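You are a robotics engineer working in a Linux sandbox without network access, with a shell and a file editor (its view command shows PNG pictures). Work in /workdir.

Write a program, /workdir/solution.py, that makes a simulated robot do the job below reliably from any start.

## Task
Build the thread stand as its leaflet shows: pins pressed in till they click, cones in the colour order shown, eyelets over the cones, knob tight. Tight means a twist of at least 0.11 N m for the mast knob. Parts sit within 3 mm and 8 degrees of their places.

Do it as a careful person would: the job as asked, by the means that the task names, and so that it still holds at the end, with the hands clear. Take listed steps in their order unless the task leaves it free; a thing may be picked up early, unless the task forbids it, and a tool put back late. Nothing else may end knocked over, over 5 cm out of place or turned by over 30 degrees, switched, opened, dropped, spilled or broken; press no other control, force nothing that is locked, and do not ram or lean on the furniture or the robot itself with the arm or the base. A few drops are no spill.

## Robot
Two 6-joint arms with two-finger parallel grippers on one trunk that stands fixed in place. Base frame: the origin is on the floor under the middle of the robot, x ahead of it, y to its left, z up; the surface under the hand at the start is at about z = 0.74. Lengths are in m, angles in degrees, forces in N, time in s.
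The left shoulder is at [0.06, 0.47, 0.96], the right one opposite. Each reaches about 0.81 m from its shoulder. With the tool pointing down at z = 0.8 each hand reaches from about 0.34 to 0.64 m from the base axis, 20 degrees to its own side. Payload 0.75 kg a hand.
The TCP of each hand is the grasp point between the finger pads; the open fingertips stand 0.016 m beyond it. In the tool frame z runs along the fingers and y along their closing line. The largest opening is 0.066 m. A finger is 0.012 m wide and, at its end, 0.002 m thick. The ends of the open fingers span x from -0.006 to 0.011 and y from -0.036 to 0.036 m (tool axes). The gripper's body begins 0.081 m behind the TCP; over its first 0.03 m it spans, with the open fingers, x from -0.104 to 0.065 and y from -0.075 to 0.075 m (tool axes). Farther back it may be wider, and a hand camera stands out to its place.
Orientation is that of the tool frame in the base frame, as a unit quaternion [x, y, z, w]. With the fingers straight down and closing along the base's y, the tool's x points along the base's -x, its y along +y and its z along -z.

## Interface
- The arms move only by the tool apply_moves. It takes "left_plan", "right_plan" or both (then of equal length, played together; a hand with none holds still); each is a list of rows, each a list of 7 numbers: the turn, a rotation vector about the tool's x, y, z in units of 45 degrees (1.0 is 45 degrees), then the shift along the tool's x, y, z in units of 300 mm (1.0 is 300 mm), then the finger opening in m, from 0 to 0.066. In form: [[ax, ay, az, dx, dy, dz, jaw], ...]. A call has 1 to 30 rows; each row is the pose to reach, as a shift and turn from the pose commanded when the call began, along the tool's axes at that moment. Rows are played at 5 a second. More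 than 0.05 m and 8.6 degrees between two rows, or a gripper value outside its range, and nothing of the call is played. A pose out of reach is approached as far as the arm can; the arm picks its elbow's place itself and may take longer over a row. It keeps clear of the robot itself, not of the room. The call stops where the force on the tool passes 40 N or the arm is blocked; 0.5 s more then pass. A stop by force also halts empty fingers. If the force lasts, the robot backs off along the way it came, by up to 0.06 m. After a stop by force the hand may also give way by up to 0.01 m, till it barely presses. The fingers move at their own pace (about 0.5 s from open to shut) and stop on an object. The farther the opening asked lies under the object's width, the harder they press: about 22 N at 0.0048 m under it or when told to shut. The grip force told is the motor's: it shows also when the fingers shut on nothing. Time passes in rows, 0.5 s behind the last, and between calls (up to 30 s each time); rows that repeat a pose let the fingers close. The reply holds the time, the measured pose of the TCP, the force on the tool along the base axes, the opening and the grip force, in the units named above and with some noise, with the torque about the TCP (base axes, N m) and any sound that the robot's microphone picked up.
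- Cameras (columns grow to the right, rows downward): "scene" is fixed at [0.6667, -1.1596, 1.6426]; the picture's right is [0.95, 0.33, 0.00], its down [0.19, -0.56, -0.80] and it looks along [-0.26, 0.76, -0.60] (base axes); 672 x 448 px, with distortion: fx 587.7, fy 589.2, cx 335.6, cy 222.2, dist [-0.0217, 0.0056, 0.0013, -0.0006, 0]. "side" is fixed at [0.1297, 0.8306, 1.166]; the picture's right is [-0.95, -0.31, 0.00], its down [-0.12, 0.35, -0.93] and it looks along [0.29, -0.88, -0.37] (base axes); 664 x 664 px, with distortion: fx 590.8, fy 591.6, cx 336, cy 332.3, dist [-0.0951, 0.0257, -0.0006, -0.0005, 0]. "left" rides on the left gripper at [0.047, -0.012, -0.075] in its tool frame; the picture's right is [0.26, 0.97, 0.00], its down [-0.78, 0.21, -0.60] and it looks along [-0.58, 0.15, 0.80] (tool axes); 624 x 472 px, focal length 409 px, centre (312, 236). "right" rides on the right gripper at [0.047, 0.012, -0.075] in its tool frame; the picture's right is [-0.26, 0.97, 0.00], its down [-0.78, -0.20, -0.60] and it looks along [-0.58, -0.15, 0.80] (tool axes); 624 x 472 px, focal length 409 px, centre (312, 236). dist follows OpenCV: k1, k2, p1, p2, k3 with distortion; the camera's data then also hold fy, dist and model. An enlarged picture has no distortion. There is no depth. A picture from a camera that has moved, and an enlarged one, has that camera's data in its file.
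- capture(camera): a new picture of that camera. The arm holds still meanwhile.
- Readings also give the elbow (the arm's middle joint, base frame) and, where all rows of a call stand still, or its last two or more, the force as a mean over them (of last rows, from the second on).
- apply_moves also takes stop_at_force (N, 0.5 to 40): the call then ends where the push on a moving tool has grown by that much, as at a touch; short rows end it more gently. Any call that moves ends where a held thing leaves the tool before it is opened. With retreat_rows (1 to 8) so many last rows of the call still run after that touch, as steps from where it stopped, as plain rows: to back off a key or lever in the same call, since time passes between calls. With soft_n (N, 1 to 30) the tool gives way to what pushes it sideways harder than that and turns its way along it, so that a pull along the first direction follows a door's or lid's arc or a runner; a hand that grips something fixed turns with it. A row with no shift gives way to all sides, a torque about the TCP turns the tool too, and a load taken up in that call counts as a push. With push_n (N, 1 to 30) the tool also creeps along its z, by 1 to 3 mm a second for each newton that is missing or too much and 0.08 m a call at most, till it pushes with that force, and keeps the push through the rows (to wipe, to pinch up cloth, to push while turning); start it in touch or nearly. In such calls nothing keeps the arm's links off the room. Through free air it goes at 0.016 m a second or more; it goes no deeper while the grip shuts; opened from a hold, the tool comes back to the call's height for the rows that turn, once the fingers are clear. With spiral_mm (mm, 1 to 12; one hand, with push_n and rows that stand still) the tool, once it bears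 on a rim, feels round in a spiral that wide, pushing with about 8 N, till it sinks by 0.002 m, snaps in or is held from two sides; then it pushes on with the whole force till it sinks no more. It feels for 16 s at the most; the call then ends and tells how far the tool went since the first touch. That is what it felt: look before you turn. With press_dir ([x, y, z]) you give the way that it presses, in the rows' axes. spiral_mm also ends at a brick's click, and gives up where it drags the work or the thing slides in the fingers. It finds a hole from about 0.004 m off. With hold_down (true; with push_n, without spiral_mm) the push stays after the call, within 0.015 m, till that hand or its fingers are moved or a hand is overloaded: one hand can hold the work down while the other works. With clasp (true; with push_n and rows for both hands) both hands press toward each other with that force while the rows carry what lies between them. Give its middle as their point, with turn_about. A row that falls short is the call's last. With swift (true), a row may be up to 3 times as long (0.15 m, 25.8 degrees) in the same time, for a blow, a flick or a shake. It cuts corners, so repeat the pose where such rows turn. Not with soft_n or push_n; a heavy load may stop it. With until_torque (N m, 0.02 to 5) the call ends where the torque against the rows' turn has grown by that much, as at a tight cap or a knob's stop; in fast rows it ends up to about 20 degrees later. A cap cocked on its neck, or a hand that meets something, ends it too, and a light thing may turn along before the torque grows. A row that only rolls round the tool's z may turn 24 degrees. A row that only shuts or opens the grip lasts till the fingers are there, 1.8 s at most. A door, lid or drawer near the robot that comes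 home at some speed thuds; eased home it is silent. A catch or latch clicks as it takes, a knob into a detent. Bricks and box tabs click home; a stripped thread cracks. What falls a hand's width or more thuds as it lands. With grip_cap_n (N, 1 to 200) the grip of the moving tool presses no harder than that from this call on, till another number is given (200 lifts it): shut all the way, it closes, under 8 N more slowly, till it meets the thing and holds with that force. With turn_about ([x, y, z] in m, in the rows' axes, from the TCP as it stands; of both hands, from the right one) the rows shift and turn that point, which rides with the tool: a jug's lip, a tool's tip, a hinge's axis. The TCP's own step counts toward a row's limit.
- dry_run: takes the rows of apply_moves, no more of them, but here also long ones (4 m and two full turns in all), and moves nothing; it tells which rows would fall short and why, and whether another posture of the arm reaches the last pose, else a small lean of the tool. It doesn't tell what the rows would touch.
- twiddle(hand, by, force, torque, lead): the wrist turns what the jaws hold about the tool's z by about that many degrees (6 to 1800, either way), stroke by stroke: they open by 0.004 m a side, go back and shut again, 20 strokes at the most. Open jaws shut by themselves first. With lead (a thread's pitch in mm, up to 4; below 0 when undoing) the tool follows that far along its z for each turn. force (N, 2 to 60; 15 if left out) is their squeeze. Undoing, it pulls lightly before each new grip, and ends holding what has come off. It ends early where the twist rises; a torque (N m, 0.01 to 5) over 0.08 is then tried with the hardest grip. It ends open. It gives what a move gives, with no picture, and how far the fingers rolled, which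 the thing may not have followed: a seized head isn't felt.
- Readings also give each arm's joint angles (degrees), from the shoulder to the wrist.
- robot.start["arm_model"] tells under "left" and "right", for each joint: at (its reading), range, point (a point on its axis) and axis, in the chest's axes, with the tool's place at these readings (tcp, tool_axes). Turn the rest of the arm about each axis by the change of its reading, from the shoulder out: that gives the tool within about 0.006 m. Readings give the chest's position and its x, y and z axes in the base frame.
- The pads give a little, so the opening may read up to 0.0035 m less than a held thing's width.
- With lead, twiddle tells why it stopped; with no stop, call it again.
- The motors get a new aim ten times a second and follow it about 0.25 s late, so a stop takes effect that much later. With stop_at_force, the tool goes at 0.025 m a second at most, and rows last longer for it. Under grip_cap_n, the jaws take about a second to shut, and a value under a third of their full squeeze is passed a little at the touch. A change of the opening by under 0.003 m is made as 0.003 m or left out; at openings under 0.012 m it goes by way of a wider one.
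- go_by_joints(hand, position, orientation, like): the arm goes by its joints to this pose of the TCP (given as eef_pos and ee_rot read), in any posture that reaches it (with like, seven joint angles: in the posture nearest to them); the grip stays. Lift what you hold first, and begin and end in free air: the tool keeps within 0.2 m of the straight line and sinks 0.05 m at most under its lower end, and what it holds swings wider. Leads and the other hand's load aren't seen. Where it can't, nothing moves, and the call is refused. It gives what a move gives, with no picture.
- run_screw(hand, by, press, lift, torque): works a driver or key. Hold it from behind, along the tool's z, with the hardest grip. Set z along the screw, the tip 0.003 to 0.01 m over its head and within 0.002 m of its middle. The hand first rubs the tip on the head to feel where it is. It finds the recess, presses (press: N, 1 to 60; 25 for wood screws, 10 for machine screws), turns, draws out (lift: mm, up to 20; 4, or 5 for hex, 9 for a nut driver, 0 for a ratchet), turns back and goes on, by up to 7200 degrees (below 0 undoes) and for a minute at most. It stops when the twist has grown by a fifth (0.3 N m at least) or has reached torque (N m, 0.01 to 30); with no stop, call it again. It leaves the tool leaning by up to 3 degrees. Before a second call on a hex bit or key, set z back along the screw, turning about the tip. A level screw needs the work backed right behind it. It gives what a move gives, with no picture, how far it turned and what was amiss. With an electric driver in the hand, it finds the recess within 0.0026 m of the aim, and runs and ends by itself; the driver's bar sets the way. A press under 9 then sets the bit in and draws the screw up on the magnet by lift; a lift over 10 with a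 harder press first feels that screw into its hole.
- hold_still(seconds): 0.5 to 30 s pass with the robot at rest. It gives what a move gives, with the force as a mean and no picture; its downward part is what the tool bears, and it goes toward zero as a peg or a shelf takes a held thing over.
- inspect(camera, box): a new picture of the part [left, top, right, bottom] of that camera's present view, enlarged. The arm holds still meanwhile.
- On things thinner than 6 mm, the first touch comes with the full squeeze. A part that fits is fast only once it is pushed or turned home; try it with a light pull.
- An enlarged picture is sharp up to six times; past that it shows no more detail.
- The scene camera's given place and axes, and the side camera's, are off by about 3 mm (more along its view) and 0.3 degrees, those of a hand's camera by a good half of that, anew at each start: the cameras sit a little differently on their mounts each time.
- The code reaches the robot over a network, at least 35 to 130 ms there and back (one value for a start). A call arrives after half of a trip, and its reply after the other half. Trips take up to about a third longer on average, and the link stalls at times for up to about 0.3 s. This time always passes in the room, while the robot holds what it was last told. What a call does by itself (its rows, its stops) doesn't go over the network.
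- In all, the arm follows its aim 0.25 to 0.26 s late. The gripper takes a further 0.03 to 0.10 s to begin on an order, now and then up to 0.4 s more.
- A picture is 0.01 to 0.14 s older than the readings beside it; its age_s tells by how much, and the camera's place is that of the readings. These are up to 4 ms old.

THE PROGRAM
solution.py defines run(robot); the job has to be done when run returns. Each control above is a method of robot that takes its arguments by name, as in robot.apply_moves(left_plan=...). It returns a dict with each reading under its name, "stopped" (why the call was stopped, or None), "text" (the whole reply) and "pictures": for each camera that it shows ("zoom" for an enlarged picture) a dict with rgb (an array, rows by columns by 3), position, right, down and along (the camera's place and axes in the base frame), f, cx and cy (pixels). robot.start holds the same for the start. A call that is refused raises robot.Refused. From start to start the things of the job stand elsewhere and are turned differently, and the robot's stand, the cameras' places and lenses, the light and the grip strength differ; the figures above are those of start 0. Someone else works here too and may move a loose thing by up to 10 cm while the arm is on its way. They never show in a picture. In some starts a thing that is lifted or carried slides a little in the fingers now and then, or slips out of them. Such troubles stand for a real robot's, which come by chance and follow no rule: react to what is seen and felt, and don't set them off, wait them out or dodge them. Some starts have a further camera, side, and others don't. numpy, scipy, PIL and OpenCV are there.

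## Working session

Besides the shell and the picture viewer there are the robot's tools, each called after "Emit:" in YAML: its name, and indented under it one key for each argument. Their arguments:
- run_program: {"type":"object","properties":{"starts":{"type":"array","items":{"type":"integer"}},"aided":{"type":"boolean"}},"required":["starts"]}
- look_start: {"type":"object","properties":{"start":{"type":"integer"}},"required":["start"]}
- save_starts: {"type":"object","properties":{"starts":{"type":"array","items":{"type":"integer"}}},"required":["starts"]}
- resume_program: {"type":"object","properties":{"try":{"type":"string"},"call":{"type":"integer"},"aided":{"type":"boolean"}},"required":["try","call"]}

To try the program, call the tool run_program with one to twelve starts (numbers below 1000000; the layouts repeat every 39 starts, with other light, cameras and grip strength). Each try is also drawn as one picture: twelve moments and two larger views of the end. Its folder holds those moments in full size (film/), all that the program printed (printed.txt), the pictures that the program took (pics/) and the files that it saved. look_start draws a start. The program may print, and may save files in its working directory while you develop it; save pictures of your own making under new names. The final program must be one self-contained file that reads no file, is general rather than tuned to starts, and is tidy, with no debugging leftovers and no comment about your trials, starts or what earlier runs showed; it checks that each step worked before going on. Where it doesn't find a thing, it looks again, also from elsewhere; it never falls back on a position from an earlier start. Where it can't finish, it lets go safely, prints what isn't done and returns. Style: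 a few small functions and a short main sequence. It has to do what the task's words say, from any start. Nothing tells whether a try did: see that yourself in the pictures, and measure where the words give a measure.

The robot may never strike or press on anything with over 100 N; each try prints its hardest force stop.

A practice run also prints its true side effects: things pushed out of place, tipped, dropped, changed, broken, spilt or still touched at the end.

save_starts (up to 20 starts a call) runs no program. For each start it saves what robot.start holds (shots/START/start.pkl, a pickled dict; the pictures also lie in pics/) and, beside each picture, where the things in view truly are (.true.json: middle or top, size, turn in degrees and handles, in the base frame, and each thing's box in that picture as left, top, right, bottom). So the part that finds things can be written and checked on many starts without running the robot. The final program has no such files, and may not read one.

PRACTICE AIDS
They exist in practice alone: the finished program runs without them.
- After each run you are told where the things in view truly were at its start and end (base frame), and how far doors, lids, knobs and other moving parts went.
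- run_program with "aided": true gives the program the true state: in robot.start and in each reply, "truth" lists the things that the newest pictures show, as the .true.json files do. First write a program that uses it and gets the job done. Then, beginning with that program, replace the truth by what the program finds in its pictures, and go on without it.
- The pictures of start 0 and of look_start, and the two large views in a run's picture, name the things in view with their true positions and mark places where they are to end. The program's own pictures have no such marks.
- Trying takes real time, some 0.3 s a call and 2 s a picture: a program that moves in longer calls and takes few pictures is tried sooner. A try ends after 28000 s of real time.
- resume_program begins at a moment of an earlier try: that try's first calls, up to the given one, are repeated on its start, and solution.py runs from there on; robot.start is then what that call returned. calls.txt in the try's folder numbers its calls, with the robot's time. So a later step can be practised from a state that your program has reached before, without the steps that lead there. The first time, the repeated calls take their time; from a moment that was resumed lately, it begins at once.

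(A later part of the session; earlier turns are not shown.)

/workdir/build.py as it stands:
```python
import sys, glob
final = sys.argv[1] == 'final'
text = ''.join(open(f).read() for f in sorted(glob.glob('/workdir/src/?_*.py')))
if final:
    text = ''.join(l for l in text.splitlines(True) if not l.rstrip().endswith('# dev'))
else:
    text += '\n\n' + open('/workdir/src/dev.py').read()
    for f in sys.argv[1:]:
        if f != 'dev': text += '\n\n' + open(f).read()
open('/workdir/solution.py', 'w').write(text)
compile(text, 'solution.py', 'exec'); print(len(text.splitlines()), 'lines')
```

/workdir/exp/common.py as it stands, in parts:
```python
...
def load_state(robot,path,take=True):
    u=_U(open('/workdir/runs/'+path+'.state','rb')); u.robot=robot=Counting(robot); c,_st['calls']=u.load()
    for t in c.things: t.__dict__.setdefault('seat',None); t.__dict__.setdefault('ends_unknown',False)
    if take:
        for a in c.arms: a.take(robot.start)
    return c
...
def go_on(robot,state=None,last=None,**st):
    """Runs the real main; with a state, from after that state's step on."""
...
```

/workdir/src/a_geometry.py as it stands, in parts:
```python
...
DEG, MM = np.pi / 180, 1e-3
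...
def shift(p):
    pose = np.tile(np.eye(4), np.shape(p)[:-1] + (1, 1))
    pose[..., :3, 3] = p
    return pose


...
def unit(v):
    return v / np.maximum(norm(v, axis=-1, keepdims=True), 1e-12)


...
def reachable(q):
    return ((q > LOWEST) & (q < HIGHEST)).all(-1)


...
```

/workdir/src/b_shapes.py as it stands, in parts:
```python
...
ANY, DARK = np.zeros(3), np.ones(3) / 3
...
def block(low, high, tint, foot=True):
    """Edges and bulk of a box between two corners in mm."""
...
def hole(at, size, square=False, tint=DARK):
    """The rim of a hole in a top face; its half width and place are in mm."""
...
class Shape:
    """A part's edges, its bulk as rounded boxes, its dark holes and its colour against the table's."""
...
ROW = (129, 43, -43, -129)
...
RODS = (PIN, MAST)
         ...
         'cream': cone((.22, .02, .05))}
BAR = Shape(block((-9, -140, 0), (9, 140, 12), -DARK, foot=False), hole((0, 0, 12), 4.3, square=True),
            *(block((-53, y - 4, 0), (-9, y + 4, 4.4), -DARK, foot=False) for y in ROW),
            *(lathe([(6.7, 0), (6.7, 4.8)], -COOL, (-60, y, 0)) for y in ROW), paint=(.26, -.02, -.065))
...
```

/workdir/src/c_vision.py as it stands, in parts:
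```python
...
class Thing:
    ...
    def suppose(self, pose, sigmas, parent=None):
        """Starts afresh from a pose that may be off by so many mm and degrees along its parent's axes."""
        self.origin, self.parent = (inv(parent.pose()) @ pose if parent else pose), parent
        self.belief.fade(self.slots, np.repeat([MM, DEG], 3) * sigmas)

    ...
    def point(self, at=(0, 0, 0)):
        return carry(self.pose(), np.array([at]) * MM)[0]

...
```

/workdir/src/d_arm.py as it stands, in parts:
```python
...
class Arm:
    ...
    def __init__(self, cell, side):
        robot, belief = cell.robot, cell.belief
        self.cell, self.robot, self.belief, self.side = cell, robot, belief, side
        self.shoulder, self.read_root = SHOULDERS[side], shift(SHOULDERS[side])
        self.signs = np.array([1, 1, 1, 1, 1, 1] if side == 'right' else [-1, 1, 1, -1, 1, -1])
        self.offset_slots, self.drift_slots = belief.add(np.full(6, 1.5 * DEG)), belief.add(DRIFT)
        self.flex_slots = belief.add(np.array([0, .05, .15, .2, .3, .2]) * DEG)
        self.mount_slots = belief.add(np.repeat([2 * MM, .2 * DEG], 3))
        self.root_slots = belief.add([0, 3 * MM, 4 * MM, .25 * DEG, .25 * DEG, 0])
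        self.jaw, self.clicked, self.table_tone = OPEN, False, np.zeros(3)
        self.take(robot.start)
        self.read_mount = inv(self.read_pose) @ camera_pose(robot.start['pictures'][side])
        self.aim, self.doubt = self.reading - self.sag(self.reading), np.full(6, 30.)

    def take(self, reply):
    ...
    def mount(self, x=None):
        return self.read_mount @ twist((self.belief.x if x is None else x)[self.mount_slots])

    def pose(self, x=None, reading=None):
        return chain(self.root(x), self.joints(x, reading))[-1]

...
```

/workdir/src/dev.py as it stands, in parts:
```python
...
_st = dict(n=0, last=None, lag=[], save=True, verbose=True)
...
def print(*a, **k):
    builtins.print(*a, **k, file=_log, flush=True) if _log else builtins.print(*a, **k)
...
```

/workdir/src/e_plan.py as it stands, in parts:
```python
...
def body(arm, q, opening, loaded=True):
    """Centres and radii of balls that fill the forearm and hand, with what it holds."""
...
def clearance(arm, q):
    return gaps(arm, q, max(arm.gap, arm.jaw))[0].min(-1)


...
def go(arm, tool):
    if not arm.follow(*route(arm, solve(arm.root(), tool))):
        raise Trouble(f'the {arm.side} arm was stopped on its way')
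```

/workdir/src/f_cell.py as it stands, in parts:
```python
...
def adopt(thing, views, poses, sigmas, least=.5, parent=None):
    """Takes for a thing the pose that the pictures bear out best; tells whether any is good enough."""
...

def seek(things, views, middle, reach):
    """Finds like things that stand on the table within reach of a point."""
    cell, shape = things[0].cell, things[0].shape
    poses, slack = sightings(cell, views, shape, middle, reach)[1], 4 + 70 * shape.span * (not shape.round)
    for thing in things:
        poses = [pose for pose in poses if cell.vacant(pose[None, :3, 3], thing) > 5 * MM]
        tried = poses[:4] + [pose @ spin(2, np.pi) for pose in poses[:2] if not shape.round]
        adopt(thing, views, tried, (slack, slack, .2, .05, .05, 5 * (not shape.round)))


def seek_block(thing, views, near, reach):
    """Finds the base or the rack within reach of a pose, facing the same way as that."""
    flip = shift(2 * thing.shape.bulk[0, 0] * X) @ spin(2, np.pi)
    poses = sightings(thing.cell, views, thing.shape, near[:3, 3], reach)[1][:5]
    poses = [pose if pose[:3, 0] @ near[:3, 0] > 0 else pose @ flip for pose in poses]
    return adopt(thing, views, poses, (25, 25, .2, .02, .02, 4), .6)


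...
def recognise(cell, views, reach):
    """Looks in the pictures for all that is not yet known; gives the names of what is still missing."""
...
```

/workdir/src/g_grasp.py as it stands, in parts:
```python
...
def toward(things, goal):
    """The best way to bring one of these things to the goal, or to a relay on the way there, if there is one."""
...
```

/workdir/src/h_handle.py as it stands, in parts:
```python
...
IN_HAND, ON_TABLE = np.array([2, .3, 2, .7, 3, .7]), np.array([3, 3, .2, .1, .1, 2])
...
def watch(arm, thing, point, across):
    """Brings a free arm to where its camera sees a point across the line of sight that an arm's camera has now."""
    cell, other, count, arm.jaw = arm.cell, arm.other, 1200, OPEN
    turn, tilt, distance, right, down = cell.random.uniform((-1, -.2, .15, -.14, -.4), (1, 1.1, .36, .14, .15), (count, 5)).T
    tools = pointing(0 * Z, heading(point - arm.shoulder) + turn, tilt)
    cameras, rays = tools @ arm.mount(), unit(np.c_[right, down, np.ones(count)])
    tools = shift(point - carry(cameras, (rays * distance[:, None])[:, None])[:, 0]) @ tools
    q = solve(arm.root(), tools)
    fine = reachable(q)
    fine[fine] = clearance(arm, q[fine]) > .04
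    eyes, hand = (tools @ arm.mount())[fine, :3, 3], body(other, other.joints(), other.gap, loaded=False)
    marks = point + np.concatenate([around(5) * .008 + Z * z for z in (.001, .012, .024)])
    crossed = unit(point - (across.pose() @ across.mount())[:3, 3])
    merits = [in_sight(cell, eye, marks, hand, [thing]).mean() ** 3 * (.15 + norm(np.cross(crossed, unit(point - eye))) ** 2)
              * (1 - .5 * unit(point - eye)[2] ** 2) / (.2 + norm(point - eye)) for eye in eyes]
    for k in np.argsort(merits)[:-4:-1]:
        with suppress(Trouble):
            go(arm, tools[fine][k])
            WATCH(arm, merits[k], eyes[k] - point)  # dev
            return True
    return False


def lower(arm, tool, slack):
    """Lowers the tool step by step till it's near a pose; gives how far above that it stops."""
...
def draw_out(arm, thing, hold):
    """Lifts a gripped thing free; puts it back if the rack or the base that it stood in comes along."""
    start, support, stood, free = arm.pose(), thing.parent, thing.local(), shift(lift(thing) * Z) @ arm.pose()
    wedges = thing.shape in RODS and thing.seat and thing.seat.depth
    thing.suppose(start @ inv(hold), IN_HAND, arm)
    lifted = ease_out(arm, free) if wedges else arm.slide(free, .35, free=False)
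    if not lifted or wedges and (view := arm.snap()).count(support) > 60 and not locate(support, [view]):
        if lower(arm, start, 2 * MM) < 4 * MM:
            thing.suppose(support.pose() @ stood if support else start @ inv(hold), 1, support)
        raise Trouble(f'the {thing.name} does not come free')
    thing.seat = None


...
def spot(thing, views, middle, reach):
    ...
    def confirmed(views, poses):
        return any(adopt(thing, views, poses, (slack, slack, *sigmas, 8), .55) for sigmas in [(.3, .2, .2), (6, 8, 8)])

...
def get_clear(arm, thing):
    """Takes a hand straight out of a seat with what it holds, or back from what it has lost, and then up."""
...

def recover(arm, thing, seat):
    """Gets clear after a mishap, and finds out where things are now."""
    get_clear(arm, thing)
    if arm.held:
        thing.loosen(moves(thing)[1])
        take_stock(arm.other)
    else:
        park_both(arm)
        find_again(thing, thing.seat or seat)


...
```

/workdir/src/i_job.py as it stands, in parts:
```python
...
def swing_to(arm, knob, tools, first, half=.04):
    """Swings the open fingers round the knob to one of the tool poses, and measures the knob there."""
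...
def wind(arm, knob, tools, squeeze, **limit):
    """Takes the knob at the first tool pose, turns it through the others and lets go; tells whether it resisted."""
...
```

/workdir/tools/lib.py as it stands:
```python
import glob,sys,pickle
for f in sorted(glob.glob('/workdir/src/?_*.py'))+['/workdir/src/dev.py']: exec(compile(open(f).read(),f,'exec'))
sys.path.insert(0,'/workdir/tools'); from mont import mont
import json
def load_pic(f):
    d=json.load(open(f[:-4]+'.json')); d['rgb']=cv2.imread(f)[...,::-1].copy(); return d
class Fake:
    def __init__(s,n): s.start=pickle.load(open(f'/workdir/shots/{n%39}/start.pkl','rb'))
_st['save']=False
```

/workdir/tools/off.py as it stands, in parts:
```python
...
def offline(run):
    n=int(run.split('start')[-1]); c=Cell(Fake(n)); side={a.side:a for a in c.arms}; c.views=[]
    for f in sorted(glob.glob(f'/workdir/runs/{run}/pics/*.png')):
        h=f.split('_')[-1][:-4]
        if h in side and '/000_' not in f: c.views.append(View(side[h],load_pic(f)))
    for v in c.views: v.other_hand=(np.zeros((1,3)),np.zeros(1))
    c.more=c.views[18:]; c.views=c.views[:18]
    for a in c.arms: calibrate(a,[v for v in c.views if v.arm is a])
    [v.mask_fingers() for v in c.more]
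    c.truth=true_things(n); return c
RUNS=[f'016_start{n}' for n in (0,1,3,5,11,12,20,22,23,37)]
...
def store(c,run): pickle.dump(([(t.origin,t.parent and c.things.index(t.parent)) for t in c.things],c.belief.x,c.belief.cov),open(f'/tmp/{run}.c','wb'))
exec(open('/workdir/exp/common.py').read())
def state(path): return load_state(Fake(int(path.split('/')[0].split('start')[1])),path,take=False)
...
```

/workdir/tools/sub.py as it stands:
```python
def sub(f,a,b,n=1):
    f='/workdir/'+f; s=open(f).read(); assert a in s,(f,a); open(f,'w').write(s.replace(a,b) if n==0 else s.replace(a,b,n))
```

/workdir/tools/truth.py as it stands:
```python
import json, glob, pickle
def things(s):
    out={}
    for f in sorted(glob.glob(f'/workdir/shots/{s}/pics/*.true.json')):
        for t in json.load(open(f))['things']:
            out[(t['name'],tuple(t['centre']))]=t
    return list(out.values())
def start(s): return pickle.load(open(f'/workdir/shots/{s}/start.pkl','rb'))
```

```bash
cd /workdir; python - <<'E'
exec(open('tools/sub.py').read())
sub('src/b_shapes.py',"""BAR = Shape(block((-9, -140, 0), (9, 140, 12), -DARK, foot=False), hole((0, 0, 12), 4.3, square=True),
            *(block((-53, y - 4, 0), (-9, y + 4, 4.4), -DARK, foot=False) for y in ROW),""","""BAR = Shape(block((-9, -140, 0), (9, 140, 12), ANY), hole((0, 0, 12), 4.3, square=True),
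            *(block((-53, y - 4, 0), (-9, y + 4, 4.4), ANY) for y in ROW),""")
sub('src/f_cell.py','''def seek(things, views, middle, reach):''','''def identify(thing, views, poses, sigmas, least=.5):
    """Adopts a pose for a loose thing; tries the bar, whose eyelets look alike, some eyelets farther along as well."""
    if (found := adopt(thing, views, poses, sigmas, least)) and thing.shape is BAR:
        steps = np.arange(-3, 4) * (ROW[0] - ROW[1]) * MM
        adopt(thing, views, thing.pose() @ shift(np.outer(steps, Y)), (2, 2, .2, .1, .1, 1), least)
    return found


def seek(things, views, middle, reach):''')
sub('src/f_cell.py',"        adopt(thing, views, tried, (slack","        identify(thing, views, tried, (slack")
sub('src/h_handle.py',"return any(adopt(thing, views, poses, (slack, slack, *sigmas, 8), .55)","return any(identify(thing, views, poses, (slack, slack, *sigmas, 8), .55)")
sub('src/h_handle.py',"""    fine = reachable(q)
    fine[fine] = clearance(arm, q[fine]) > .04
    eyes, hand = (tools @ arm.mount())[fine, :3, 3], body(""","""    eyes = (tools @ arm.mount())[:, :3, 3]
    fine = reachable(q) & (unit(eyes - point)[:, 2] > (.35 if thing.shape is BAR else -1))
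    fine[fine] = clearance(arm, q[fine]) > .04
    eyes, hand = eyes[fine], body(""")
sub('src/h_handle.py',"""    thing.suppose(start @ inv(hold), IN_HAND, arm)
""","""    thing.suppose(start @ inv(hold), IN_HAND, arm)
    arm.took_at, arm.mishaps = start, 0
""")
sub('src/d_arm.py',"""        self.take(robot.start)
""","""        self.took_at, self.mishaps = None, 0
        self.take(robot.start)
""")
sub('src/h_handle.py','''def recover(arm, thing, seat):
    """Gets clear after a mishap, and finds out where things are now."""
    get_clear(arm, thing)
''','''def put_back(arm, thing):
    """Sets a thing that sits badly in the fingers down where it was taken."""
    with suppress(Trouble):
        go(arm, shift(.1 * Z) @ arm.took_at)
        lower(arm, arm.took_at, 2 * MM)
        thing.suppose(thing.pose(), 0)
    thing.seat = None
    get_clear(arm, thing)


def recover(arm, thing, seat):
    """Gets clear after a mishap, and finds out where things are now."""
    get_clear(arm, thing)
    arm.mishaps += 1
    if arm.held and (arm.mishaps > 1 and thing.shape not in RODS or not toward([thing], seat)):
        put_back(arm, thing)
''')
sub('exp/common.py',"    if take:\n","    for a in c.arms: a.__dict__.setdefault('mishaps',0); a.__dict__.setdefault('took_at',None)\n    if take:\n")
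E
cat > /tmp/a.py <<'E'
exec(open('/workdir/tools/off.py').read())
_st.update(verbose=False,save=False,adopt=False)
for run in sys.argv[1:]:
    c=offline(run); recognise(c,c.views,(.3,.6)); tr=[t for t in c.truth if 'bar' in t['name']][0]['centre']; x,cov=c.belief.x.copy(),c.belief.cov.copy(); out=[]
    t0=time.time()
    for seed in range(12):
        c.random=np.random.default_rng(seed); c.belief.x,c.belief.cov=x.copy(),cov.copy(); c.bar.suppose(shift(-Z),0)
        seek([c.bar],c.views,c.base.point((30,0,0)),(.3,.6)); out.append(round(norm(c.bar.point((-29,0,0))[:2]-tr[:2])/MM) if c.bar.known else None)
    print(run,out,(time.time()-t0)/12)
E
python /tmp/a.py 053_start41 053_start49 & python /tmp/a.py 053_start52 053_start54; wait
```

```text
Traceback (most recent call last):
  File "/tmp/a.py", line 4, in <module>
    c=offline(run); recognise(c,c.views,(.3,.6)); tr=[t for t in c.truth if 'bar' in t['name']][0]['centre']; x,cov=c.belief.x.copy(),c.belief.cov.copy(); out=[]
                                                     ~~~~~~~~~~~~~~~~~~~~~~~~~~~~~~~~~~~~~~~~~~^^^
IndexError: list index out of range
Traceback (most recent call last):
  File "/tmp/a.py", line 4, in <module>
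    c=offline(run); recognise(c,c.views,(.3,.6)); tr=[t for t in c.truth if 'bar' in t['name']][0]['centre']; x,cov=c.belief.x.copy(),c.belief.cov.copy(); out=[]
                                                     ~~~~~~~~~~~~~~~~~~~~~~~~~~~~~~~~~~~~~~~~~~^^^
IndexError: list index out of range
```

```bash
cd /workdir; sed -i 's/true_things(n); return c/true_things(n%39); return c/' tools/off.py; sed -i "s/tr=\[t for t in c.truth if 'bar' in t\['name'\]\]\[0\]\['centre'\]/tr=([t['centre'] for t in c.truth if 'bar' in t['name']]+[c.bar.point((-29,0,0))])[0]/" /tmp/a.py; python /tmp/a.py 053_start41 053_start49 & python /tmp/a.py 053_start52 053_start54; wait
```

```text
Still running in the background as job /tmp/bash_jobs.1000/37dbe0dac646 (pid 4281).
```

```bash
cat /tmp/bash_jobs.1000/37dbe0dac646/std*; ps aux --sort=-%cpu | head -8 | cut -c1-200; nproc; env | grep -i thread
```

```text
USER       PID %CPU %MEM    VSZ   RSS TTY      STAT START   TIME COMMAND
agent     4347 12.2  0.0   7112  2484 ?        R    08:43   0:01 ps aux --sort=-%cpu
root        52  8.5  0.0      0     0 ?        R    06:44  10:12 [kswapd0]
root         1  0.9  0.3  65280 12952 ?        S<Ll 06:44   1:06 /process_api --firecracker-init --addr 0.0.0.0:2024 --max-ws-buffer-size 32768 --block-local-connections --log-vsock-port 5002 --contro
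root       355  0.4  0.0      0     0 ?        I<   06:44   0:35 [kworker/1:1H-kblockd]
2
```

```bash
kill -- -$(cat /tmp/bash_jobs.1000/37dbe0dac646/pid); sleep 2; cd /workdir; python - <<'E'
exec(open('tools/sub.py').read())
sub('tools/off.py',"if h in side and '/000_' not in f:","if h in side and '/000_' not in f and len(c.views)<18:")
E
export OMP_NUM_THREADS=1 OPENBLAS_NUM_THREADS=1; timeout 280 python /tmp/a.py 053_start41 053_start49 & timeout 280 python /tmp/a.py 053_start52 053_start54; wait
```

```text
(no output)
```

```bash
cd /workdir; free -m; ps aux --sort=-%cpu | head -4 | cut -c1-160; cat > /tmp/b.py <<'E'
exec(open('/workdir/tools/off.py').read())
_st.update(verbose=False,save=False,adopt=True)
t0=time.time(); c=offline('053_start41'); print(time.time()-t0,len(c.views),flush=True)
seek_block(c.base, c.views, shift(.47 * X), (.2, .25)); print(time.time()-t0,flush=True)
seek([c.bar],c.views,c.base.point((30,0,0)),(.3,.6)); print(time.time()-t0,flush=True)
E
timeout 200 python /tmp/b.py
```

```text
               total        used        free      shared  buff/cache   available
Mem:            3984         348        3507          13         357        3636
Swap:              0           0           0
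USER       PID %CPU %MEM    VSZ   RSS TTY      STAT START   TIME COMMAND
root        52  9.7  0.0      0     0 ?        S    06:44  12:21 [kswapd0]
root         1  0.8  0.3  65796 13400 ?        S<Ll 06:44   1:07 /process_api --firecracker-init --addr 0.0.0.0:2024 --max-ws-buffer-size 32768 --block-local-co
0.5566954612731934 18
   adopt base [(3.03, [437, -65]), (2.99, [438, -66]), (2.96, [438, -66]), (2.78, [438, -64]), (0.41, [444, -64])]
5.260481357574463
   adopt guide bar [(2.85, [326, 339]), (0.03, [325, 252]), (-1.75, [341, 474]), (0.46, [327, 424]), (-1.53, [325, 338]), (-1.61, [324, 224])]
   adopt guide bar [(-1.5, [328, 597]), (-0.59, [327, 511]), (0.26, [326, 425]), (2.74, [326, 339]), (-0.14, [325, 253]), (-1.11, [324, 167]), (-1.75, [324, 81])]
17.0498788356781
```

```bash
cd /workdir; for s in 41 49 52 54; do d=runs/053_start$s; echo $s $(stat -c %y $d/s0.state | cut -c12-19) $(stat -c %y $d/log.txt | cut -c12-19) $(grep STEP $d/log.txt | tail -1); done; grep STEP runs/053_start49/log.txt; cat exp/r.py; ls exp; df -h /workdir | tail -1
```

```text
41 06:58:11 07:28:28 Trying FAILED STEP no way to bring the knob to its place
49 06:58:12 08:13:11 STEP end cpu 395 wall 4663
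52 06:58:14 07:34:31 Trying FAILED STEP no way to bring the knob to its place
54 06:58:05 08:08:59 STEP end cpu 415 wall 4413
STEP 1 pin cpu 61 wall 164
STEP 2 pin cpu 72 wall 250
STEP 3 pin cpu 83 wall 317
STEP 4 pin cpu 93 wall 388
STEP 5 felt pad cpu 100 wall 456
STEP 6 felt pad cpu 113 wall 526
STEP 7 felt pad cpu 129 wall 597
STEP 8 felt pad cpu 139 wall 670
STEP 9 cone holder cpu 151 wall 752
STEP 10 cone holder cpu 168 wall 838
STEP 11 cone holder cpu 184 wall 920
STEP 12 cone holder cpu 197 wall 1019
STEP 13 bobbin cpu 213 wall 1126
STEP 14 mast cpu 228 wall 1228
STEP 15 red cone cpu 261 wall 1731
STEP 16 cream cone cpu 277 wall 1808
STEP 17 pink cone cpu 294 wall 1894
STEP 18 purple cone cpu 308 wall 1966
STEP 19 guide bar cpu 338 wall 2092
STEP 20 knob cpu 347 wall 2193
STEP tighten cpu 360 wall 2287
STEP end cpu 395 wall 4663
def run(robot):
    robot=Counting(robot,90); u=_U(open('/workdir/runs/046_start28/looks/90','rb')); u.robot=robot; c,arms,thing,point,half=u.load(); arm=arms[0]
    for a in c.arms: a.take(robot.start)
    ways=HANDLING[PIN]; hold=inv(thing.pose())@arm.pose()@shift(.05*Z)
    holds=ways.turns@ways.grips[0]; hold=holds[norm(holds-hold,axis=(1,2)).argmin()]
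    look(arms,thing,point,half); tool=thing.pose()@hold
    arm.settle(shift(.012*Z)@tool,(1.5*MM,5*MM),legs=[(arm.line(shift(.017*Z)@tool),.5)])
    lower(arm,shift(-.5*MM*Z)@tool,1.5*MM); arm.grip(0,grip_cap_n=200); SHOW(arm,'gripped')
    draw_out(arm,thing,ways.grips[0]); print(TRUTH(robot.capture(camera='scene'),'pin'))
common.py
e1.py
e10.py
e11.py
e12.py
e13.py
e14.py
e15.py
e16.py
e2.py
e3.py
e4.py
e5.py
e6.py
e7.py
e8.py
e9.py
full.py
r.py
/dev/vda        252G  3.3G   78G   5% /
```

```bash
cd /workdir; rm -rf runs/053_*/fits; cat > exp/short.py <<'E'
def screw_down(arm,knob,tools):
    for _ in range(3):
        swing_to(arm,knob,tools,1); wind(arm,knob,tools[1:],12)
def run(robot): go_on(robot,save=False)
E
python build.py exp/common.py exp/short.py
```

```text
1847 lines
```

Emit:
run_program:
  starts: [41,52,66,67,68,69,70,71,72,73,74,75]
  aided: true

```text
start 41: the program ran to its end; ended at 1631 s after 909 calls; force stops 0; side effects: none; picture: runs/054_start41/film.png
truly, at the start (base frame, m): felt pad middle [0.433, -0.297, 0.744], turned -105.0 degrees; cone holder middle [0.684, -0.506, 0.759], turned -49.0 degrees; overlock cone middle [0.522, 0.225, 0.795], turned -54.0 degrees; felt pad middle [0.435, -0.39, 0.744], turned -90.0 degrees; cone holder middle [0.293, -0.432, 0.759], turned 177.0 degrees; overlock cone middle [0.695, 0.261, 0.795], turned 170.0 degrees; felt pad middle [0.269, -0.255, 0.744], turned 65.0 degrees; cone holder middle [0.364, -0.459, 0.759], turned -70.0 degrees; overlock cone middle [0.571, 0.355, 0.795], turned -78.0 degrees; felt pad middle [0.411, -0.548, 0.744], turned -98.0 degrees; cone holder middle [0.294, -0.13, 0.759], turned -132.0 degrees; overlock cone middle [0.319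, -0.01, 0.795], turned -85.0 degrees; mast middle [0.52, -0.528, 0.856], turned -94.0 degrees; guide bar middle [0.358, 0.339, 0.746], turned 90.0 degrees; wound bobbin middle [0.554, -0.047, 0.745], turned -160.0 degrees; spool pin middle [0.532, -0.328, 0.795], turned -94.0 degrees
truly, at the end (base frame, m): felt pad middle [0.442, -0.022, 0.766], turned 171.0 degrees; cone holder middle [0.442, 0.064, 0.788], turned 40.0 degrees; overlock cone middle [0.442, 0.064, 0.825], turned -78.0 degrees; felt pad middle [0.442, 0.064, 0.766], turned 19.0 degrees; cone holder middle [0.442, -0.194, 0.788], turned 100.0 degrees; overlock cone middle [0.442, -0.022, 0.825], turned 130.0 degrees; felt pad middle [0.442, -0.194, 0.766], turned -41.0 degrees; cone holder middle [0.442, -0.108, 0.788], turned -135.0 degrees; overlock cone middle [0.443, -0.108, 0.825], turned 157.0 degrees; felt pad middle [0.443, -0.108, 0.766], turned -148.0 degrees; cone holder middle [0.442, -0.021, 0.788], turned 117.0 degrees; overlock cone middle [0.442, -0.195, 0.825], turned -104.0 degrees; mast middle [0.502, -0.065, 0.856], turned -90.0 degrees; guide bar middle [0.473, -0.065, 0.95], turned -90.0 degrees; wound bobbin middle [0.502, -0.194, 0.767], turned -143.0 degrees; spool pin middle [0.442, 0.064, 0.795], turned 32.0 degrees

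start 52: the program ran to its end; ended at 1523 s after 855 calls; force stops 0; side effects: none; picture: runs/054_start52/film.png
truly, at the start (base frame, m): felt pad middle [0.485, -0.25, 0.744], turned -77.0 degrees; cone holder middle [0.5, -0.424, 0.759], turned 159.0 degrees; overlock cone middle [0.535, 0.246, 0.795], turned 50.0 degrees; felt pad middle [0.688, -0.301, 0.744], turned -75.0 degrees; cone holder middle [0.428, -0.439, 0.759], turned 141.0 degrees; overlock cone middle [0.45, 0.381, 0.795], turned 27.0 degrees; felt pad middle [0.399, -0.28, 0.744], turned -94.0 degrees; cone holder middle [0.335, -0.461, 0.759], turned -95.0 degrees; overlock cone middle [0.682, 0.402, 0.795], turned -105.0 degrees; felt pad middle [0.397, -0.194, 0.744], turned 4.0 degrees; cone holder middle [0.345, 0.003, 0.759], turned 12.0 degrees; overlock cone middle [0.63, 0.309, 0.795], turned -107.0 degrees; mast middle [0.585, -0.44, 0.856], turned -90.0 degrees; guide bar middle [0.331, 0.293, 0.746], turned -94.0 degrees; wound bobbin middle [0.304, -0.21, 0.745], turned 149.0 degrees; spool pin middle [0.585, -0.24, 0.795], turned -90.0 degrees
truly, at the end (base frame, m): felt pad middle [0.492, 0.114, 0.766], turned -100.0 degrees; cone holder middle [0.492, 0.114, 0.788], turned -62.0 degrees; overlock cone middle [0.492, 0.115, 0.825], turned 33.0 degrees; felt pad middle [0.492, -0.144, 0.766], turned -14.0 degrees; cone holder middle [0.492, -0.058, 0.788], turned 83.0 degrees; overlock cone middle [0.492, 0.028, 0.825], turned -108.0 degrees; felt pad middle [0.492, -0.058, 0.766], turned 20.0 degrees; cone holder middle [0.493, -0.144, 0.788], turned -174.0 degrees; overlock cone middle [0.493, -0.059, 0.825], turned -179.0 degrees; felt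 pad middle [0.492, 0.028, 0.766], turned 86.0 degrees; cone holder middle [0.492, 0.028, 0.788], turned -19.0 degrees; overlock cone middle [0.493, -0.144, 0.825], turned -171.0 degrees; mast middle [0.552, -0.015, 0.856], turned 180.0 degrees; guide bar middle [0.523, -0.014, 0.95], turned -91.0 degrees; wound bobbin middle [0.551, -0.144, 0.767], turned -126.0 degrees; spool pin middle [0.492, 0.114, 0.795], turned -4.0 degrees

start 66: the program ran to its end; ended at 1608 s after 918 calls; force stops 0; side effects: none; picture: runs/054_start66/film.png
truly, at the start (base frame, m): felt pad middle [0.362, -0.001, 0.744], turned 143.0 degrees; cone holder middle [0.372, -0.472, 0.759], turned -142.0 degrees; overlock cone middle [0.702, 0.317, 0.795], turned -176.0 degrees; felt pad middle [0.491, -0.335, 0.744], turned 118.0 degrees; cone holder middle [0.409, -0.299, 0.759], turned -153.0 degrees; overlock cone middle [0.454, 0.314, 0.795], turned 133.0 degrees; felt pad middle [0.492, -0.242, 0.744], turned -178.0 degrees; cone holder middle [0.32, -0.374, 0.759], turned -3.0 degrees; overlock cone middle [0.471, 0.437, 0.795], turned 75.0 degrees; felt pad middle [0.496, -0.441, 0.744], turned 50.0 degrees; cone holder middle [0.365, -0.103, 0.759], turned -152.0 degrees; overlock cone middle [0.492, 0.217, 0.795], turned -116.0 degrees; mast middle [0.645, -0.474, 0.856], turned -74.0 degrees; guide bar middle [0.332, 0.286, 0.746], turned -87.0 degrees; wound bobbin middle [0.365, 0.084, 0.745], turned 128.0 degrees; spool pin middle [0.59, -0.282, 0.795], turned -74.0 degrees
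truly, at the end (base frame, m): felt pad middle [0.492, 0.029, 0.766], turned 117.0 degrees; cone holder middle [0.493, 0.114, 0.788], turned 20.0 degrees; overlock cone middle [0.494, 0.115, 0.825], turned -160.0 degrees; felt pad middle [0.492, 0.114, 0.766], turned 63.0 degrees; cone holder middle [0.493, 0.028, 0.788], turned 122.0 degrees; overlock cone middle [0.493, 0.027, 0.825], turned -1.0 degrees; felt pad middle [0.492, -0.144, 0.766], turned 108.0 degrees; cone holder middle [0.492, -0.144, 0.788], turned -91.0 degrees; overlock cone middle [0.493, -0.058, 0.825], turned -72.0 degrees; felt pad middle [0.492, -0.058, 0.766], turned -173.0 degrees; cone holder middle [0.492, -0.058, 0.788], turned 111.0 degrees; overlock cone middle [0.493, -0.144, 0.825], turned -178.0 degrees; mast middle [0.552, -0.015, 0.856], turned 0.0 degrees; guide bar middle [0.523, -0.015, 0.95], turned -90.0 degrees; wound bobbin middle [0.552, -0.144, 0.767], turned 65.0 degrees; spool pin middle [0.492, 0.114, 0.795], turned 21.0 degrees

start 67: the program ran to its end; ended at 1787 s after 1022 calls; force stops 0; side effects: none; picture: runs/054_start67/film.png
truly, at the start (base frame, m): felt pad middle [0.368, 0.09, 0.744], turned 92.0 degrees; cone holder middle [0.508, -0.41, 0.759], turned 2.0 degrees; overlock cone middle [0.725, 0.335, 0.795], turned -154.0 degrees; felt pad middle [0.52, -0.236, 0.744], turned -92.0 degrees; cone holder middle [0.457, -0.305, 0.759], turned -87.0 degrees; overlock cone middle [0.55, 0.491, 0.795], turned -16.0 degrees; felt pad middle [0.377, -0.096, 0.744], turned 127.0 degrees; cone holder middle [0.511, -0.143, 0.759], turned -7.0 degrees; overlock cone middle [0.598, 0.33, 0.795], turned -63.0 degrees; felt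 pad middle [0.399, -0.217, 0.744], turned 180.0 degrees; cone holder middle [0.529, -0.346, 0.759], turned 108.0 degrees; overlock cone middle [0.491, 0.375, 0.795], turned -93.0 degrees; mast middle [0.632, -0.379, 0.856], turned -91.0 degrees; guide bar middle [0.401, 0.379, 0.746], turned -90.0 degrees; wound bobbin middle [0.448, -0.057, 0.745], turned -42.0 degrees; spool pin middle [0.637, -0.179, 0.795], turned -91.0 degrees
truly, at the end (base frame, m): felt pad middle [0.542, 0.127, 0.766], turned 161.0 degrees; cone holder middle [0.541, 0.041, 0.788], turned -57.0 degrees; overlock cone middle [0.542, 0.213, 0.825], turned 131.0 degrees; felt pad middle [0.541, -0.045, 0.766], turned 4.0 degrees; cone holder middle [0.541, 0.127, 0.788], turned 28.0 degrees; overlock cone middle [0.541, 0.128, 0.825], turned 23.0 degrees; felt pad middle [0.541, 0.041, 0.766], turned 153.0 degrees; cone holder middle [0.542, 0.213, 0.788], turned 39.0 degrees; overlock cone middle [0.541, 0.041, 0.825], turned -147.0 degrees; felt pad middle [0.541, 0.213, 0.766], turned -49.0 degrees; cone holder middle [0.542, -0.045, 0.788], turned -132.0 degrees; overlock cone middle [0.541, -0.047, 0.825], turned -8.0 degrees; mast middle [0.601, 0.084, 0.856], turned 177.0 degrees; guide bar middle [0.572, 0.084, 0.95], turned -89.0 degrees; wound bobbin middle [0.602, -0.045, 0.767], turned 54.0 degrees; spool pin middle [0.541, 0.213, 0.795], turned -72.0 degrees

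start 68: the program ran to its end; ended at 1596 s after 997 calls; force stops 0; side effects: none; picture: runs/054_start68/film.png
truly, at the start (base frame, m): felt pad middle [0.418, -0.203, 0.744], turned 71.0 degrees; cone holder middle [0.374, -0.436, 0.759], turned -15.0 degrees; overlock cone middle [0.572, 0.282, 0.795], turned -108.0 degrees; felt pad middle [0.447, -0.411, 0.744], turned 1.0 degrees; cone holder middle [0.358, -0.126, 0.759], turned 90.0 degrees; overlock cone middle [0.698, 0.34, 0.795], turned 26.0 degrees; felt pad middle [0.35, -0.345, 0.744], turned 70.0 degrees; cone holder middle [0.312, -0.201, 0.759], turned 59.0 degrees; overlock cone middle [0.567, 0.464, 0.795], turned 179.0 degrees; felt pad middle [0.483, -0.325, 0.744], turned -58.0 degrees; cone holder middle [0.307, -0.01, 0.759], turned -11.0 degrees; overlock cone middle [0.387, 0.15, 0.795], turned -104.0 degrees; mast middle [0.6, -0.418, 0.856], turned -91.0 degrees; guide bar middle [0.421, 0.419, 0.746], turned -66.0 degrees; wound bobbin middle [0.376, -0.052, 0.745], turned 176.0 degrees; spool pin middle [0.602, -0.218, 0.795], turned -91.0 degrees
truly, at the end (base frame, m): felt pad middle [0.492, -0.008, 0.766], turned -22.0 degrees; cone holder middle [0.493, -0.094, 0.788], turned -97.0 degrees; overlock cone middle [0.494, 0.163, 0.825], turned -125.0 degrees; felt pad middle [0.492, -0.094, 0.766], turned 150.0 degrees; cone holder middle [0.492, -0.008, 0.788], turned -15.0 degrees; overlock cone middle [0.492, 0.078, 0.825], turned -26.0 degrees; felt pad middle [0.492, 0.164, 0.766], turned -70.0 degrees; cone holder middle [0.493, 0.164, 0.788], turned 39.0 degrees; overlock cone middle [0.493, -0.007, 0.825], turned 53.0 degrees; felt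 pad middle [0.492, 0.078, 0.766], turned 85.0 degrees; cone holder middle [0.492, 0.078, 0.788], turned 12.0 degrees; overlock cone middle [0.493, -0.093, 0.825], turned -69.0 degrees; mast middle [0.552, 0.035, 0.856], turned -88.0 degrees; guide bar middle [0.523, 0.036, 0.95], turned -91.0 degrees; wound bobbin middle [0.552, -0.094, 0.767], turned 145.0 degrees; spool pin middle [0.492, 0.164, 0.795], turned -70.0 degrees

start 69: the program ran to its end; ended at 1554 s after 865 calls; force stops 0; side effects: none; picture: runs/054_start69/film.png
truly, at the start (base frame, m): felt pad middle [0.347, -0.28, 0.744], turned -155.0 degrees; cone holder middle [0.418, -0.456, 0.759], turned -168.0 degrees; overlock cone middle [0.451, 0.261, 0.795], turned -78.0 degrees; felt pad middle [0.441, -0.209, 0.744], turned -92.0 degrees; cone holder middle [0.345, -0.379, 0.759], turned 20.0 degrees; overlock cone middle [0.436, 0.494, 0.795], turned -128.0 degrees; felt pad middle [0.34, -0.161, 0.744], turned 165.0 degrees; cone holder middle [0.645, -0.365, 0.759], turned 2.0 degrees; overlock cone middle [0.579, 0.428, 0.795], turned 84.0 degrees; felt pad middle [0.427, -0.377, 0.744], turned 24.0 degrees; cone holder middle [0.292, -0.075, 0.759], turned 142.0 degrees; overlock cone middle [0.469, 0.397, 0.795], turned 147.0 degrees; mast middle [0.535, -0.39, 0.856], turned -90.0 degrees; guide bar middle [0.323, 0.325, 0.746], turned 92.0 degrees; wound bobbin middle [0.306, 0.143, 0.745], turned -141.0 degrees; spool pin middle [0.535, -0.19, 0.795], turned -90.0 degrees
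truly, at the end (base frame, m): felt pad middle [0.442, -0.094, 0.766], turned -32.0 degrees; cone holder middle [0.442, -0.009, 0.788], turned 133.0 degrees; overlock cone middle [0.443, 0.164, 0.825], turned 9.0 degrees; felt pad middle [0.442, -0.009, 0.766], turned 10.0 degrees; cone holder middle [0.442, 0.164, 0.788], turned 159.0 degrees; overlock cone middle [0.442, 0.079, 0.825], turned 48.0 degrees; felt pad middle [0.442, 0.078, 0.766], turned 63.0 degrees; cone holder middle [0.442, -0.093, 0.788], turned 69.0 degrees; overlock cone middle [0.443, -0.008, 0.825], turned 93.0 degrees; felt pad middle [0.442, 0.164, 0.766], turned 175.0 degrees; cone holder middle [0.442, 0.078, 0.788], turned 167.0 degrees; overlock cone middle [0.442, -0.092, 0.825], turned -167.0 degrees; mast middle [0.502, 0.035, 0.856], turned -90.0 degrees; guide bar middle [0.473, 0.035, 0.95], turned -91.0 degrees; wound bobbin middle [0.502, -0.094, 0.767], turned -107.0 degrees; spool pin middle [0.442, 0.164, 0.795], turned 20.0 degrees

start 70: the program ran to its end; ended at 1571 s after 895 calls; force stops 0; side effects: none; picture: runs/054_start70/film.png
truly, at the start (base frame, m): felt pad middle [0.285, -0.177, 0.744], turned -161.0 degrees; cone holder middle [0.434, -0.198, 0.759], turned 90.0 degrees; overlock cone middle [0.401, 0.395, 0.795], turned -150.0 degrees; felt pad middle [0.434, -0.273, 0.744], turned -73.0 degrees; cone holder middle [0.382, -0.365, 0.759], turned 124.0 degrees; overlock cone middle [0.496, 0.467, 0.795], turned 72.0 degrees; felt pad middle [0.691, -0.312, 0.744], turned 15.0 degrees; cone holder middle [0.289, -0.422, 0.759], turned -171.0 degrees; overlock cone middle [0.518, 0.372, 0.795], turned -42.0 degrees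; felt pad middle [0.277, -0.266, 0.744], turned 171.0 degrees; cone holder middle [0.297, -0.063, 0.759], turned 170.0 degrees; overlock cone middle [0.399, 0.262, 0.795], turned 110.0 degrees; mast middle [0.531, -0.38, 0.856], turned -93.0 degrees; guide bar middle [0.288, 0.263, 0.746], turned -84.0 degrees; wound bobbin middle [0.335, 0.051, 0.745], turned 47.0 degrees; spool pin middle [0.543, -0.18, 0.795], turned -93.0 degrees
truly, at the end (base frame, m): felt pad middle [0.442, 0.078, 0.766], turned 100.0 degrees; cone holder middle [0.442, -0.008, 0.788], turned -164.0 degrees; overlock cone middle [0.443, 0.165, 0.825], turned -72.0 degrees; felt pad middle [0.442, -0.008, 0.766], turned 47.0 degrees; cone holder middle [0.442, 0.164, 0.788], turned -77.0 degrees; overlock cone middle [0.443, 0.078, 0.825], turned 94.0 degrees; felt pad middle [0.442, -0.094, 0.766], turned 0.0 degrees; cone holder middle [0.442, -0.093, 0.788], turned -33.0 degrees; overlock cone middle [0.442, -0.007, 0.825], turned 31.0 degrees; felt pad middle [0.442, 0.164, 0.766], turned 65.0 degrees; cone holder middle [0.442, 0.079, 0.788], turned -171.0 degrees; overlock cone middle [0.443, -0.093, 0.825], turned 180.0 degrees; mast middle [0.502, 0.035, 0.856], turned -92.0 degrees; guide bar middle [0.473, 0.036, 0.95], turned -92.0 degrees; wound bobbin middle [0.502, -0.094, 0.767], turned 9.0 degrees; spool pin middle [0.442, 0.164, 0.795], turned -5.0 degrees

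start 71: the program ran to its end; ended at 1557 s after 887 calls; force stops 0; side effects: none; picture: runs/054_start71/film.png
truly, at the start (base frame, m): felt pad middle [0.714, -0.347, 0.744], turned 97.0 degrees; cone holder middle [0.416, -0.456, 0.759], turned 56.0 degrees; overlock cone middle [0.683, 0.312, 0.795], turned 146.0 degrees; felt pad middle [0.467, -0.37, 0.744], turned 165.0 degrees; cone holder middle [0.502, -0.449, 0.759], turned -8.0 degrees; overlock cone middle [0.655, 0.457, 0.795], turned 61.0 degrees; felt pad middle [0.31, -0.183, 0.744], turned -84.0 degrees; cone holder middle [0.313, -0.431, 0.759], turned 159.0 degrees; overlock cone middle [0.45, 0.384, 0.795], turned -100.0 degrees; felt pad middle [0.355, -0.291, 0.744], turned 134.0 degrees; cone holder middle [0.323, -0.083, 0.759], turned -48.0 degrees; overlock cone middle [0.462, 0.225, 0.795], turned 143.0 degrees; mast middle [0.599, -0.481, 0.856], turned -89.0 degrees; guide bar middle [0.345, 0.266, 0.746], turned 93.0 degrees; wound bobbin middle [0.315, 0.06, 0.745], turned 150.0 degrees; spool pin middle [0.595, -0.282, 0.795], turned -89.0 degrees
truly, at the end (base frame, m): felt pad middle [0.492, -0.144, 0.766], turned -169.0 degrees; cone holder middle [0.493, 0.114, 0.788], turned 12.0 degrees; overlock cone middle [0.493, 0.114, 0.825], turned 126.0 degrees; felt pad middle [0.492, 0.028, 0.766], turned -59.0 degrees; cone holder middle [0.492, -0.058, 0.788], turned 132.0 degrees; overlock cone middle [0.492, 0.028, 0.825], turned 8.0 degrees; felt pad middle [0.492, -0.058, 0.766], turned 165.0 degrees; cone holder middle [0.492, -0.145, 0.788], turned 78.0 degrees; overlock cone middle [0.491, -0.057, 0.825], turned 125.0 degrees; felt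 pad middle [0.492, 0.115, 0.766], turned 64.0 degrees; cone holder middle [0.492, 0.028, 0.788], turned -34.0 degrees; overlock cone middle [0.492, -0.146, 0.825], turned 83.0 degrees; mast middle [0.552, -0.015, 0.856], turned 88.0 degrees; guide bar middle [0.523, -0.015, 0.95], turned -90.0 degrees; wound bobbin middle [0.551, -0.144, 0.767], turned 99.0 degrees; spool pin middle [0.492, 0.114, 0.795], turned 9.0 degrees

start 72: the program ran to its end; ended at 1596 s after 926 calls; force stops 0; side effects: none; picture: runs/054_start72/film.png
truly, at the start (base frame, m): felt pad middle [0.36, -0.107, 0.744], turned 164.0 degrees; cone holder middle [0.709, -0.369, 0.759], turned -130.0 degrees; overlock cone middle [0.601, 0.502, 0.795], turned 92.0 degrees; felt pad middle [0.313, -0.198, 0.744], turned 121.0 degrees; cone holder middle [0.456, -0.377, 0.759], turned -3.0 degrees; overlock cone middle [0.517, 0.439, 0.795], turned 75.0 degrees; felt pad middle [0.487, -0.209, 0.744], turned -78.0 degrees; cone holder middle [0.311, -0.432, 0.759], turned -72.0 degrees; overlock cone middle [0.521, 0.299, 0.795], turned 23.0 degrees; felt pad middle [0.363, -0.333, 0.744], turned -75.0 degrees; cone holder middle [0.365, 0.088, 0.759], turned 134.0 degrees; overlock cone middle [0.673, 0.318, 0.795], turned -134.0 degrees; mast middle [0.585, -0.39, 0.856], turned -90.0 degrees; guide bar middle [0.379, 0.32, 0.746], turned -85.0 degrees; wound bobbin middle [0.349, 0.008, 0.745], turned 0.0 degrees; spool pin middle [0.585, -0.19, 0.795], turned -90.0 degrees
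truly, at the end (base frame, m): felt pad middle [0.492, 0.078, 0.766], turned -133.0 degrees; cone holder middle [0.492, -0.093, 0.788], turned -91.0 degrees; overlock cone middle [0.493, 0.164, 0.825], turned 52.0 degrees; felt pad middle [0.492, -0.008, 0.766], turned -134.0 degrees; cone holder middle [0.493, -0.008, 0.788], turned 140.0 degrees; overlock cone middle [0.492, 0.079, 0.825], turned 135.0 degrees; felt pad middle [0.492, 0.164, 0.766], turned -100.0 degrees; cone holder middle [0.492, 0.164, 0.788], turned -152.0 degrees; overlock cone middle [0.493, -0.008, 0.825], turned 75.0 degrees; felt pad middle [0.492, -0.094, 0.766], turned 49.0 degrees; cone holder middle [0.492, 0.079, 0.788], turned -169.0 degrees; overlock cone middle [0.491, -0.092, 0.825], turned 179.0 degrees; mast middle [0.552, 0.035, 0.856], turned -91.0 degrees; guide bar middle [0.523, 0.036, 0.95], turned -91.0 degrees; wound bobbin middle [0.552, -0.094, 0.767], turned -37.0 degrees; spool pin middle [0.492, 0.164, 0.795], turned 17.0 degrees

start 73: the program ran to its end; ended at 3949 s after 2264 calls; force stops 0; side effects: none; picture: runs/054_start73/film.png
truly, at the start (base frame, m): felt pad middle [0.433, -0.308, 0.744], turned 40.0 degrees; cone holder middle [0.446, -0.107, 0.759], turned 29.0 degrees; overlock cone middle [0.513, 0.384, 0.795], turned -63.0 degrees; felt pad middle [0.428, -0.203, 0.744], turned -92.0 degrees; cone holder middle [0.335, -0.265, 0.759], turned -112.0 degrees; overlock cone middle [0.42, 0.495, 0.795], turned 3.0 degrees; felt pad middle [0.284, -0.115, 0.744], turned -97.0 degrees; cone holder middle [0.335, -0.192, 0.759], turned -80.0 degrees; overlock cone middle [0.645, 0.452, 0.795], turned -138.0 degrees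; felt pad middle [0.303, -0.033, 0.744], turned -88.0 degrees; cone holder middle [0.556, -0.009, 0.759], turned -82.0 degrees; overlock cone middle [0.535, 0.574, 0.795], turned -73.0 degrees; mast middle [0.54, -0.316, 0.856], turned -89.0 degrees; guide bar middle [0.326, 0.457, 0.746], turned -93.0 degrees; wound bobbin middle [0.316, 0.061, 0.745], turned -62.0 degrees; spool pin middle [0.537, -0.116, 0.795], turned -89.0 degrees
truly, at the end (base frame, m): felt pad middle [0.441, 0.003, 0.766], turned 173.0 degrees; cone holder middle [0.441, 0.261, 0.788], turned -63.0 degrees; overlock cone middle [0.442, 0.261, 0.825], turned -80.0 degrees; felt pad middle [0.44, 0.26, 0.766], turned -66.0 degrees; cone holder middle [0.44, 0.003, 0.789], turned 7.0 degrees; overlock cone middle [0.442, 0.176, 0.825], turned 27.0 degrees; felt pad middle [0.44, 0.088, 0.766], turned 63.0 degrees; cone holder middle [0.44, 0.088, 0.788], turned 43.0 degrees; overlock cone middle [0.439, 0.088, 0.825], turned -156.0 degrees; felt pad middle [0.441, 0.175, 0.766], turned -84.0 degrees; cone holder middle [0.441, 0.175, 0.789], turned -9.0 degrees; overlock cone middle [0.44, 0.003, 0.826], turned 135.0 degrees; mast middle [0.438, 0.131, 0.804], turned -152.0 degrees; guide bar middle [0.502, 0.059, 0.835], turned 23.0 degrees; wound bobbin middle [0.501, 0.002, 0.767], turned -16.0 degrees; spool pin middle [0.441, 0.26, 0.795], turned 9.0 degrees

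start 74: the program ran to its end; ended at 1927 s after 1191 calls; force stops 0; side effects: none; picture: runs/054_start74/film.png
truly, at the start (base frame, m): felt pad middle [0.686, -0.191, 0.744], turned 30.0 degrees; cone holder middle [0.415, -0.38, 0.759], turned 118.0 degrees; overlock cone middle [0.546, 0.393, 0.795], turned -178.0 degrees; felt pad middle [0.331, -0.323, 0.744], turned -107.0 degrees; cone holder middle [0.392, -0.231, 0.759], turned 152.0 degrees; overlock cone middle [0.445, 0.468, 0.795], turned 80.0 degrees; felt pad middle [0.392, -0.136, 0.744], turned -107.0 degrees; cone holder middle [0.311, -0.157, 0.759], turned 131.0 degrees; overlock cone middle [0.663, 0.507, 0.795], turned -72.0 degrees; felt pad middle [0.475, -0.236, 0.744], turned -180.0 degrees; cone holder middle [0.363, 0.114, 0.759], turned -170.0 degrees; overlock cone middle [0.54, 0.314, 0.795], turned -95.0 degrees; mast middle [0.571, -0.354, 0.856], turned -93.0 degrees; guide bar middle [0.351, 0.335, 0.746], turned -88.0 degrees; wound bobbin middle [0.298, 0.054, 0.745], turned -71.0 degrees; spool pin middle [0.583, -0.155, 0.795], turned -93.0 degrees
truly, at the end (base frame, m): felt pad middle [0.492, 0.214, 0.766], turned 167.0 degrees; cone holder middle [0.493, -0.043, 0.788], turned -97.0 degrees; overlock cone middle [0.492, 0.215, 0.825], turned 178.0 degrees; felt pad middle [0.492, -0.044, 0.766], turned 12.0 degrees; cone holder middle [0.492, 0.043, 0.788], turned 65.0 degrees; overlock cone middle [0.492, 0.127, 0.825], turned 111.0 degrees; felt pad middle [0.491, 0.128, 0.766], turned -11.0 degrees; cone holder middle [0.492, 0.214, 0.788], turned -119.0 degrees; overlock cone middle [0.492, 0.043, 0.825], turned -116.0 degrees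; felt pad middle [0.492, 0.042, 0.766], turned -97.0 degrees; cone holder middle [0.492, 0.128, 0.788], turned -100.0 degrees; overlock cone middle [0.493, -0.043, 0.825], turned -53.0 degrees; mast middle [0.552, 0.085, 0.856], turned 88.0 degrees; guide bar middle [0.523, 0.085, 0.95], turned -90.0 degrees; wound bobbin middle [0.552, -0.044, 0.767], turned -75.0 degrees; spool pin middle [0.492, 0.214, 0.795], turned 70.0 degrees

start 75: the program ran to its end; ended at 1485 s after 868 calls; force stops 0; side effects: none; picture: runs/054_start75/film.png
truly, at the start (base frame, m): felt pad middle [0.68, -0.336, 0.744], turned 87.0 degrees; cone holder middle [0.626, -0.204, 0.759], turned 45.0 degrees; overlock cone middle [0.404, 0.3, 0.795], turned -39.0 degrees; felt pad middle [0.378, -0.306, 0.744], turned 157.0 degrees; cone holder middle [0.372, -0.389, 0.759], turned 24.0 degrees; overlock cone middle [0.499, 0.41, 0.795], turned -89.0 degrees; felt pad middle [0.378, -0.203, 0.744], turned 46.0 degrees; cone holder middle [0.3, -0.383, 0.759], turned 12.0 degrees; overlock cone middle [0.502, 0.269, 0.795], turned 143.0 degrees; felt pad middle [0.272, -0.073, 0.744], turned 65.0 degrees; cone holder middle [0.292, -0.316, 0.759], turned -85.0 degrees; overlock cone middle [0.696, 0.345, 0.795], turned 114.0 degrees; mast middle [0.537, -0.4, 0.856], turned -89.0 degrees; guide bar middle [0.28, 0.292, 0.746], turned -88.0 degrees; wound bobbin middle [0.271, 0.114, 0.745], turned 71.0 degrees; spool pin middle [0.534, -0.2, 0.795], turned -89.0 degrees
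truly, at the end (base frame, m): felt pad middle [0.442, -0.094, 0.766], turned 111.0 degrees; cone holder middle [0.443, -0.094, 0.788], turned 89.0 degrees; overlock cone middle [0.441, 0.165, 0.825], turned 40.0 degrees; felt pad middle [0.441, 0.164, 0.766], turned -60.0 degrees; cone holder middle [0.441, 0.078, 0.788], turned -38.0 degrees; overlock cone middle [0.441, 0.079, 0.825], turned -58.0 degrees; felt pad middle [0.442, -0.008, 0.766], turned 154.0 degrees; cone holder middle [0.441, 0.164, 0.788], turned 164.0 degrees; overlock cone middle [0.442, -0.008, 0.825], turned -142.0 degrees; felt pad middle [0.442, 0.078, 0.766], turned 131.0 degrees; cone holder middle [0.442, -0.008, 0.788], turned 33.0 degrees; overlock cone middle [0.443, -0.094, 0.825], turned 90.0 degrees; mast middle [0.501, 0.035, 0.856], turned -88.0 degrees; guide bar middle [0.473, 0.035, 0.95], turned -91.0 degrees; wound bobbin middle [0.501, -0.094, 0.767], turned 74.0 degrees; spool pin middle [0.441, 0.164, 0.795], turned 20.0 degrees
```

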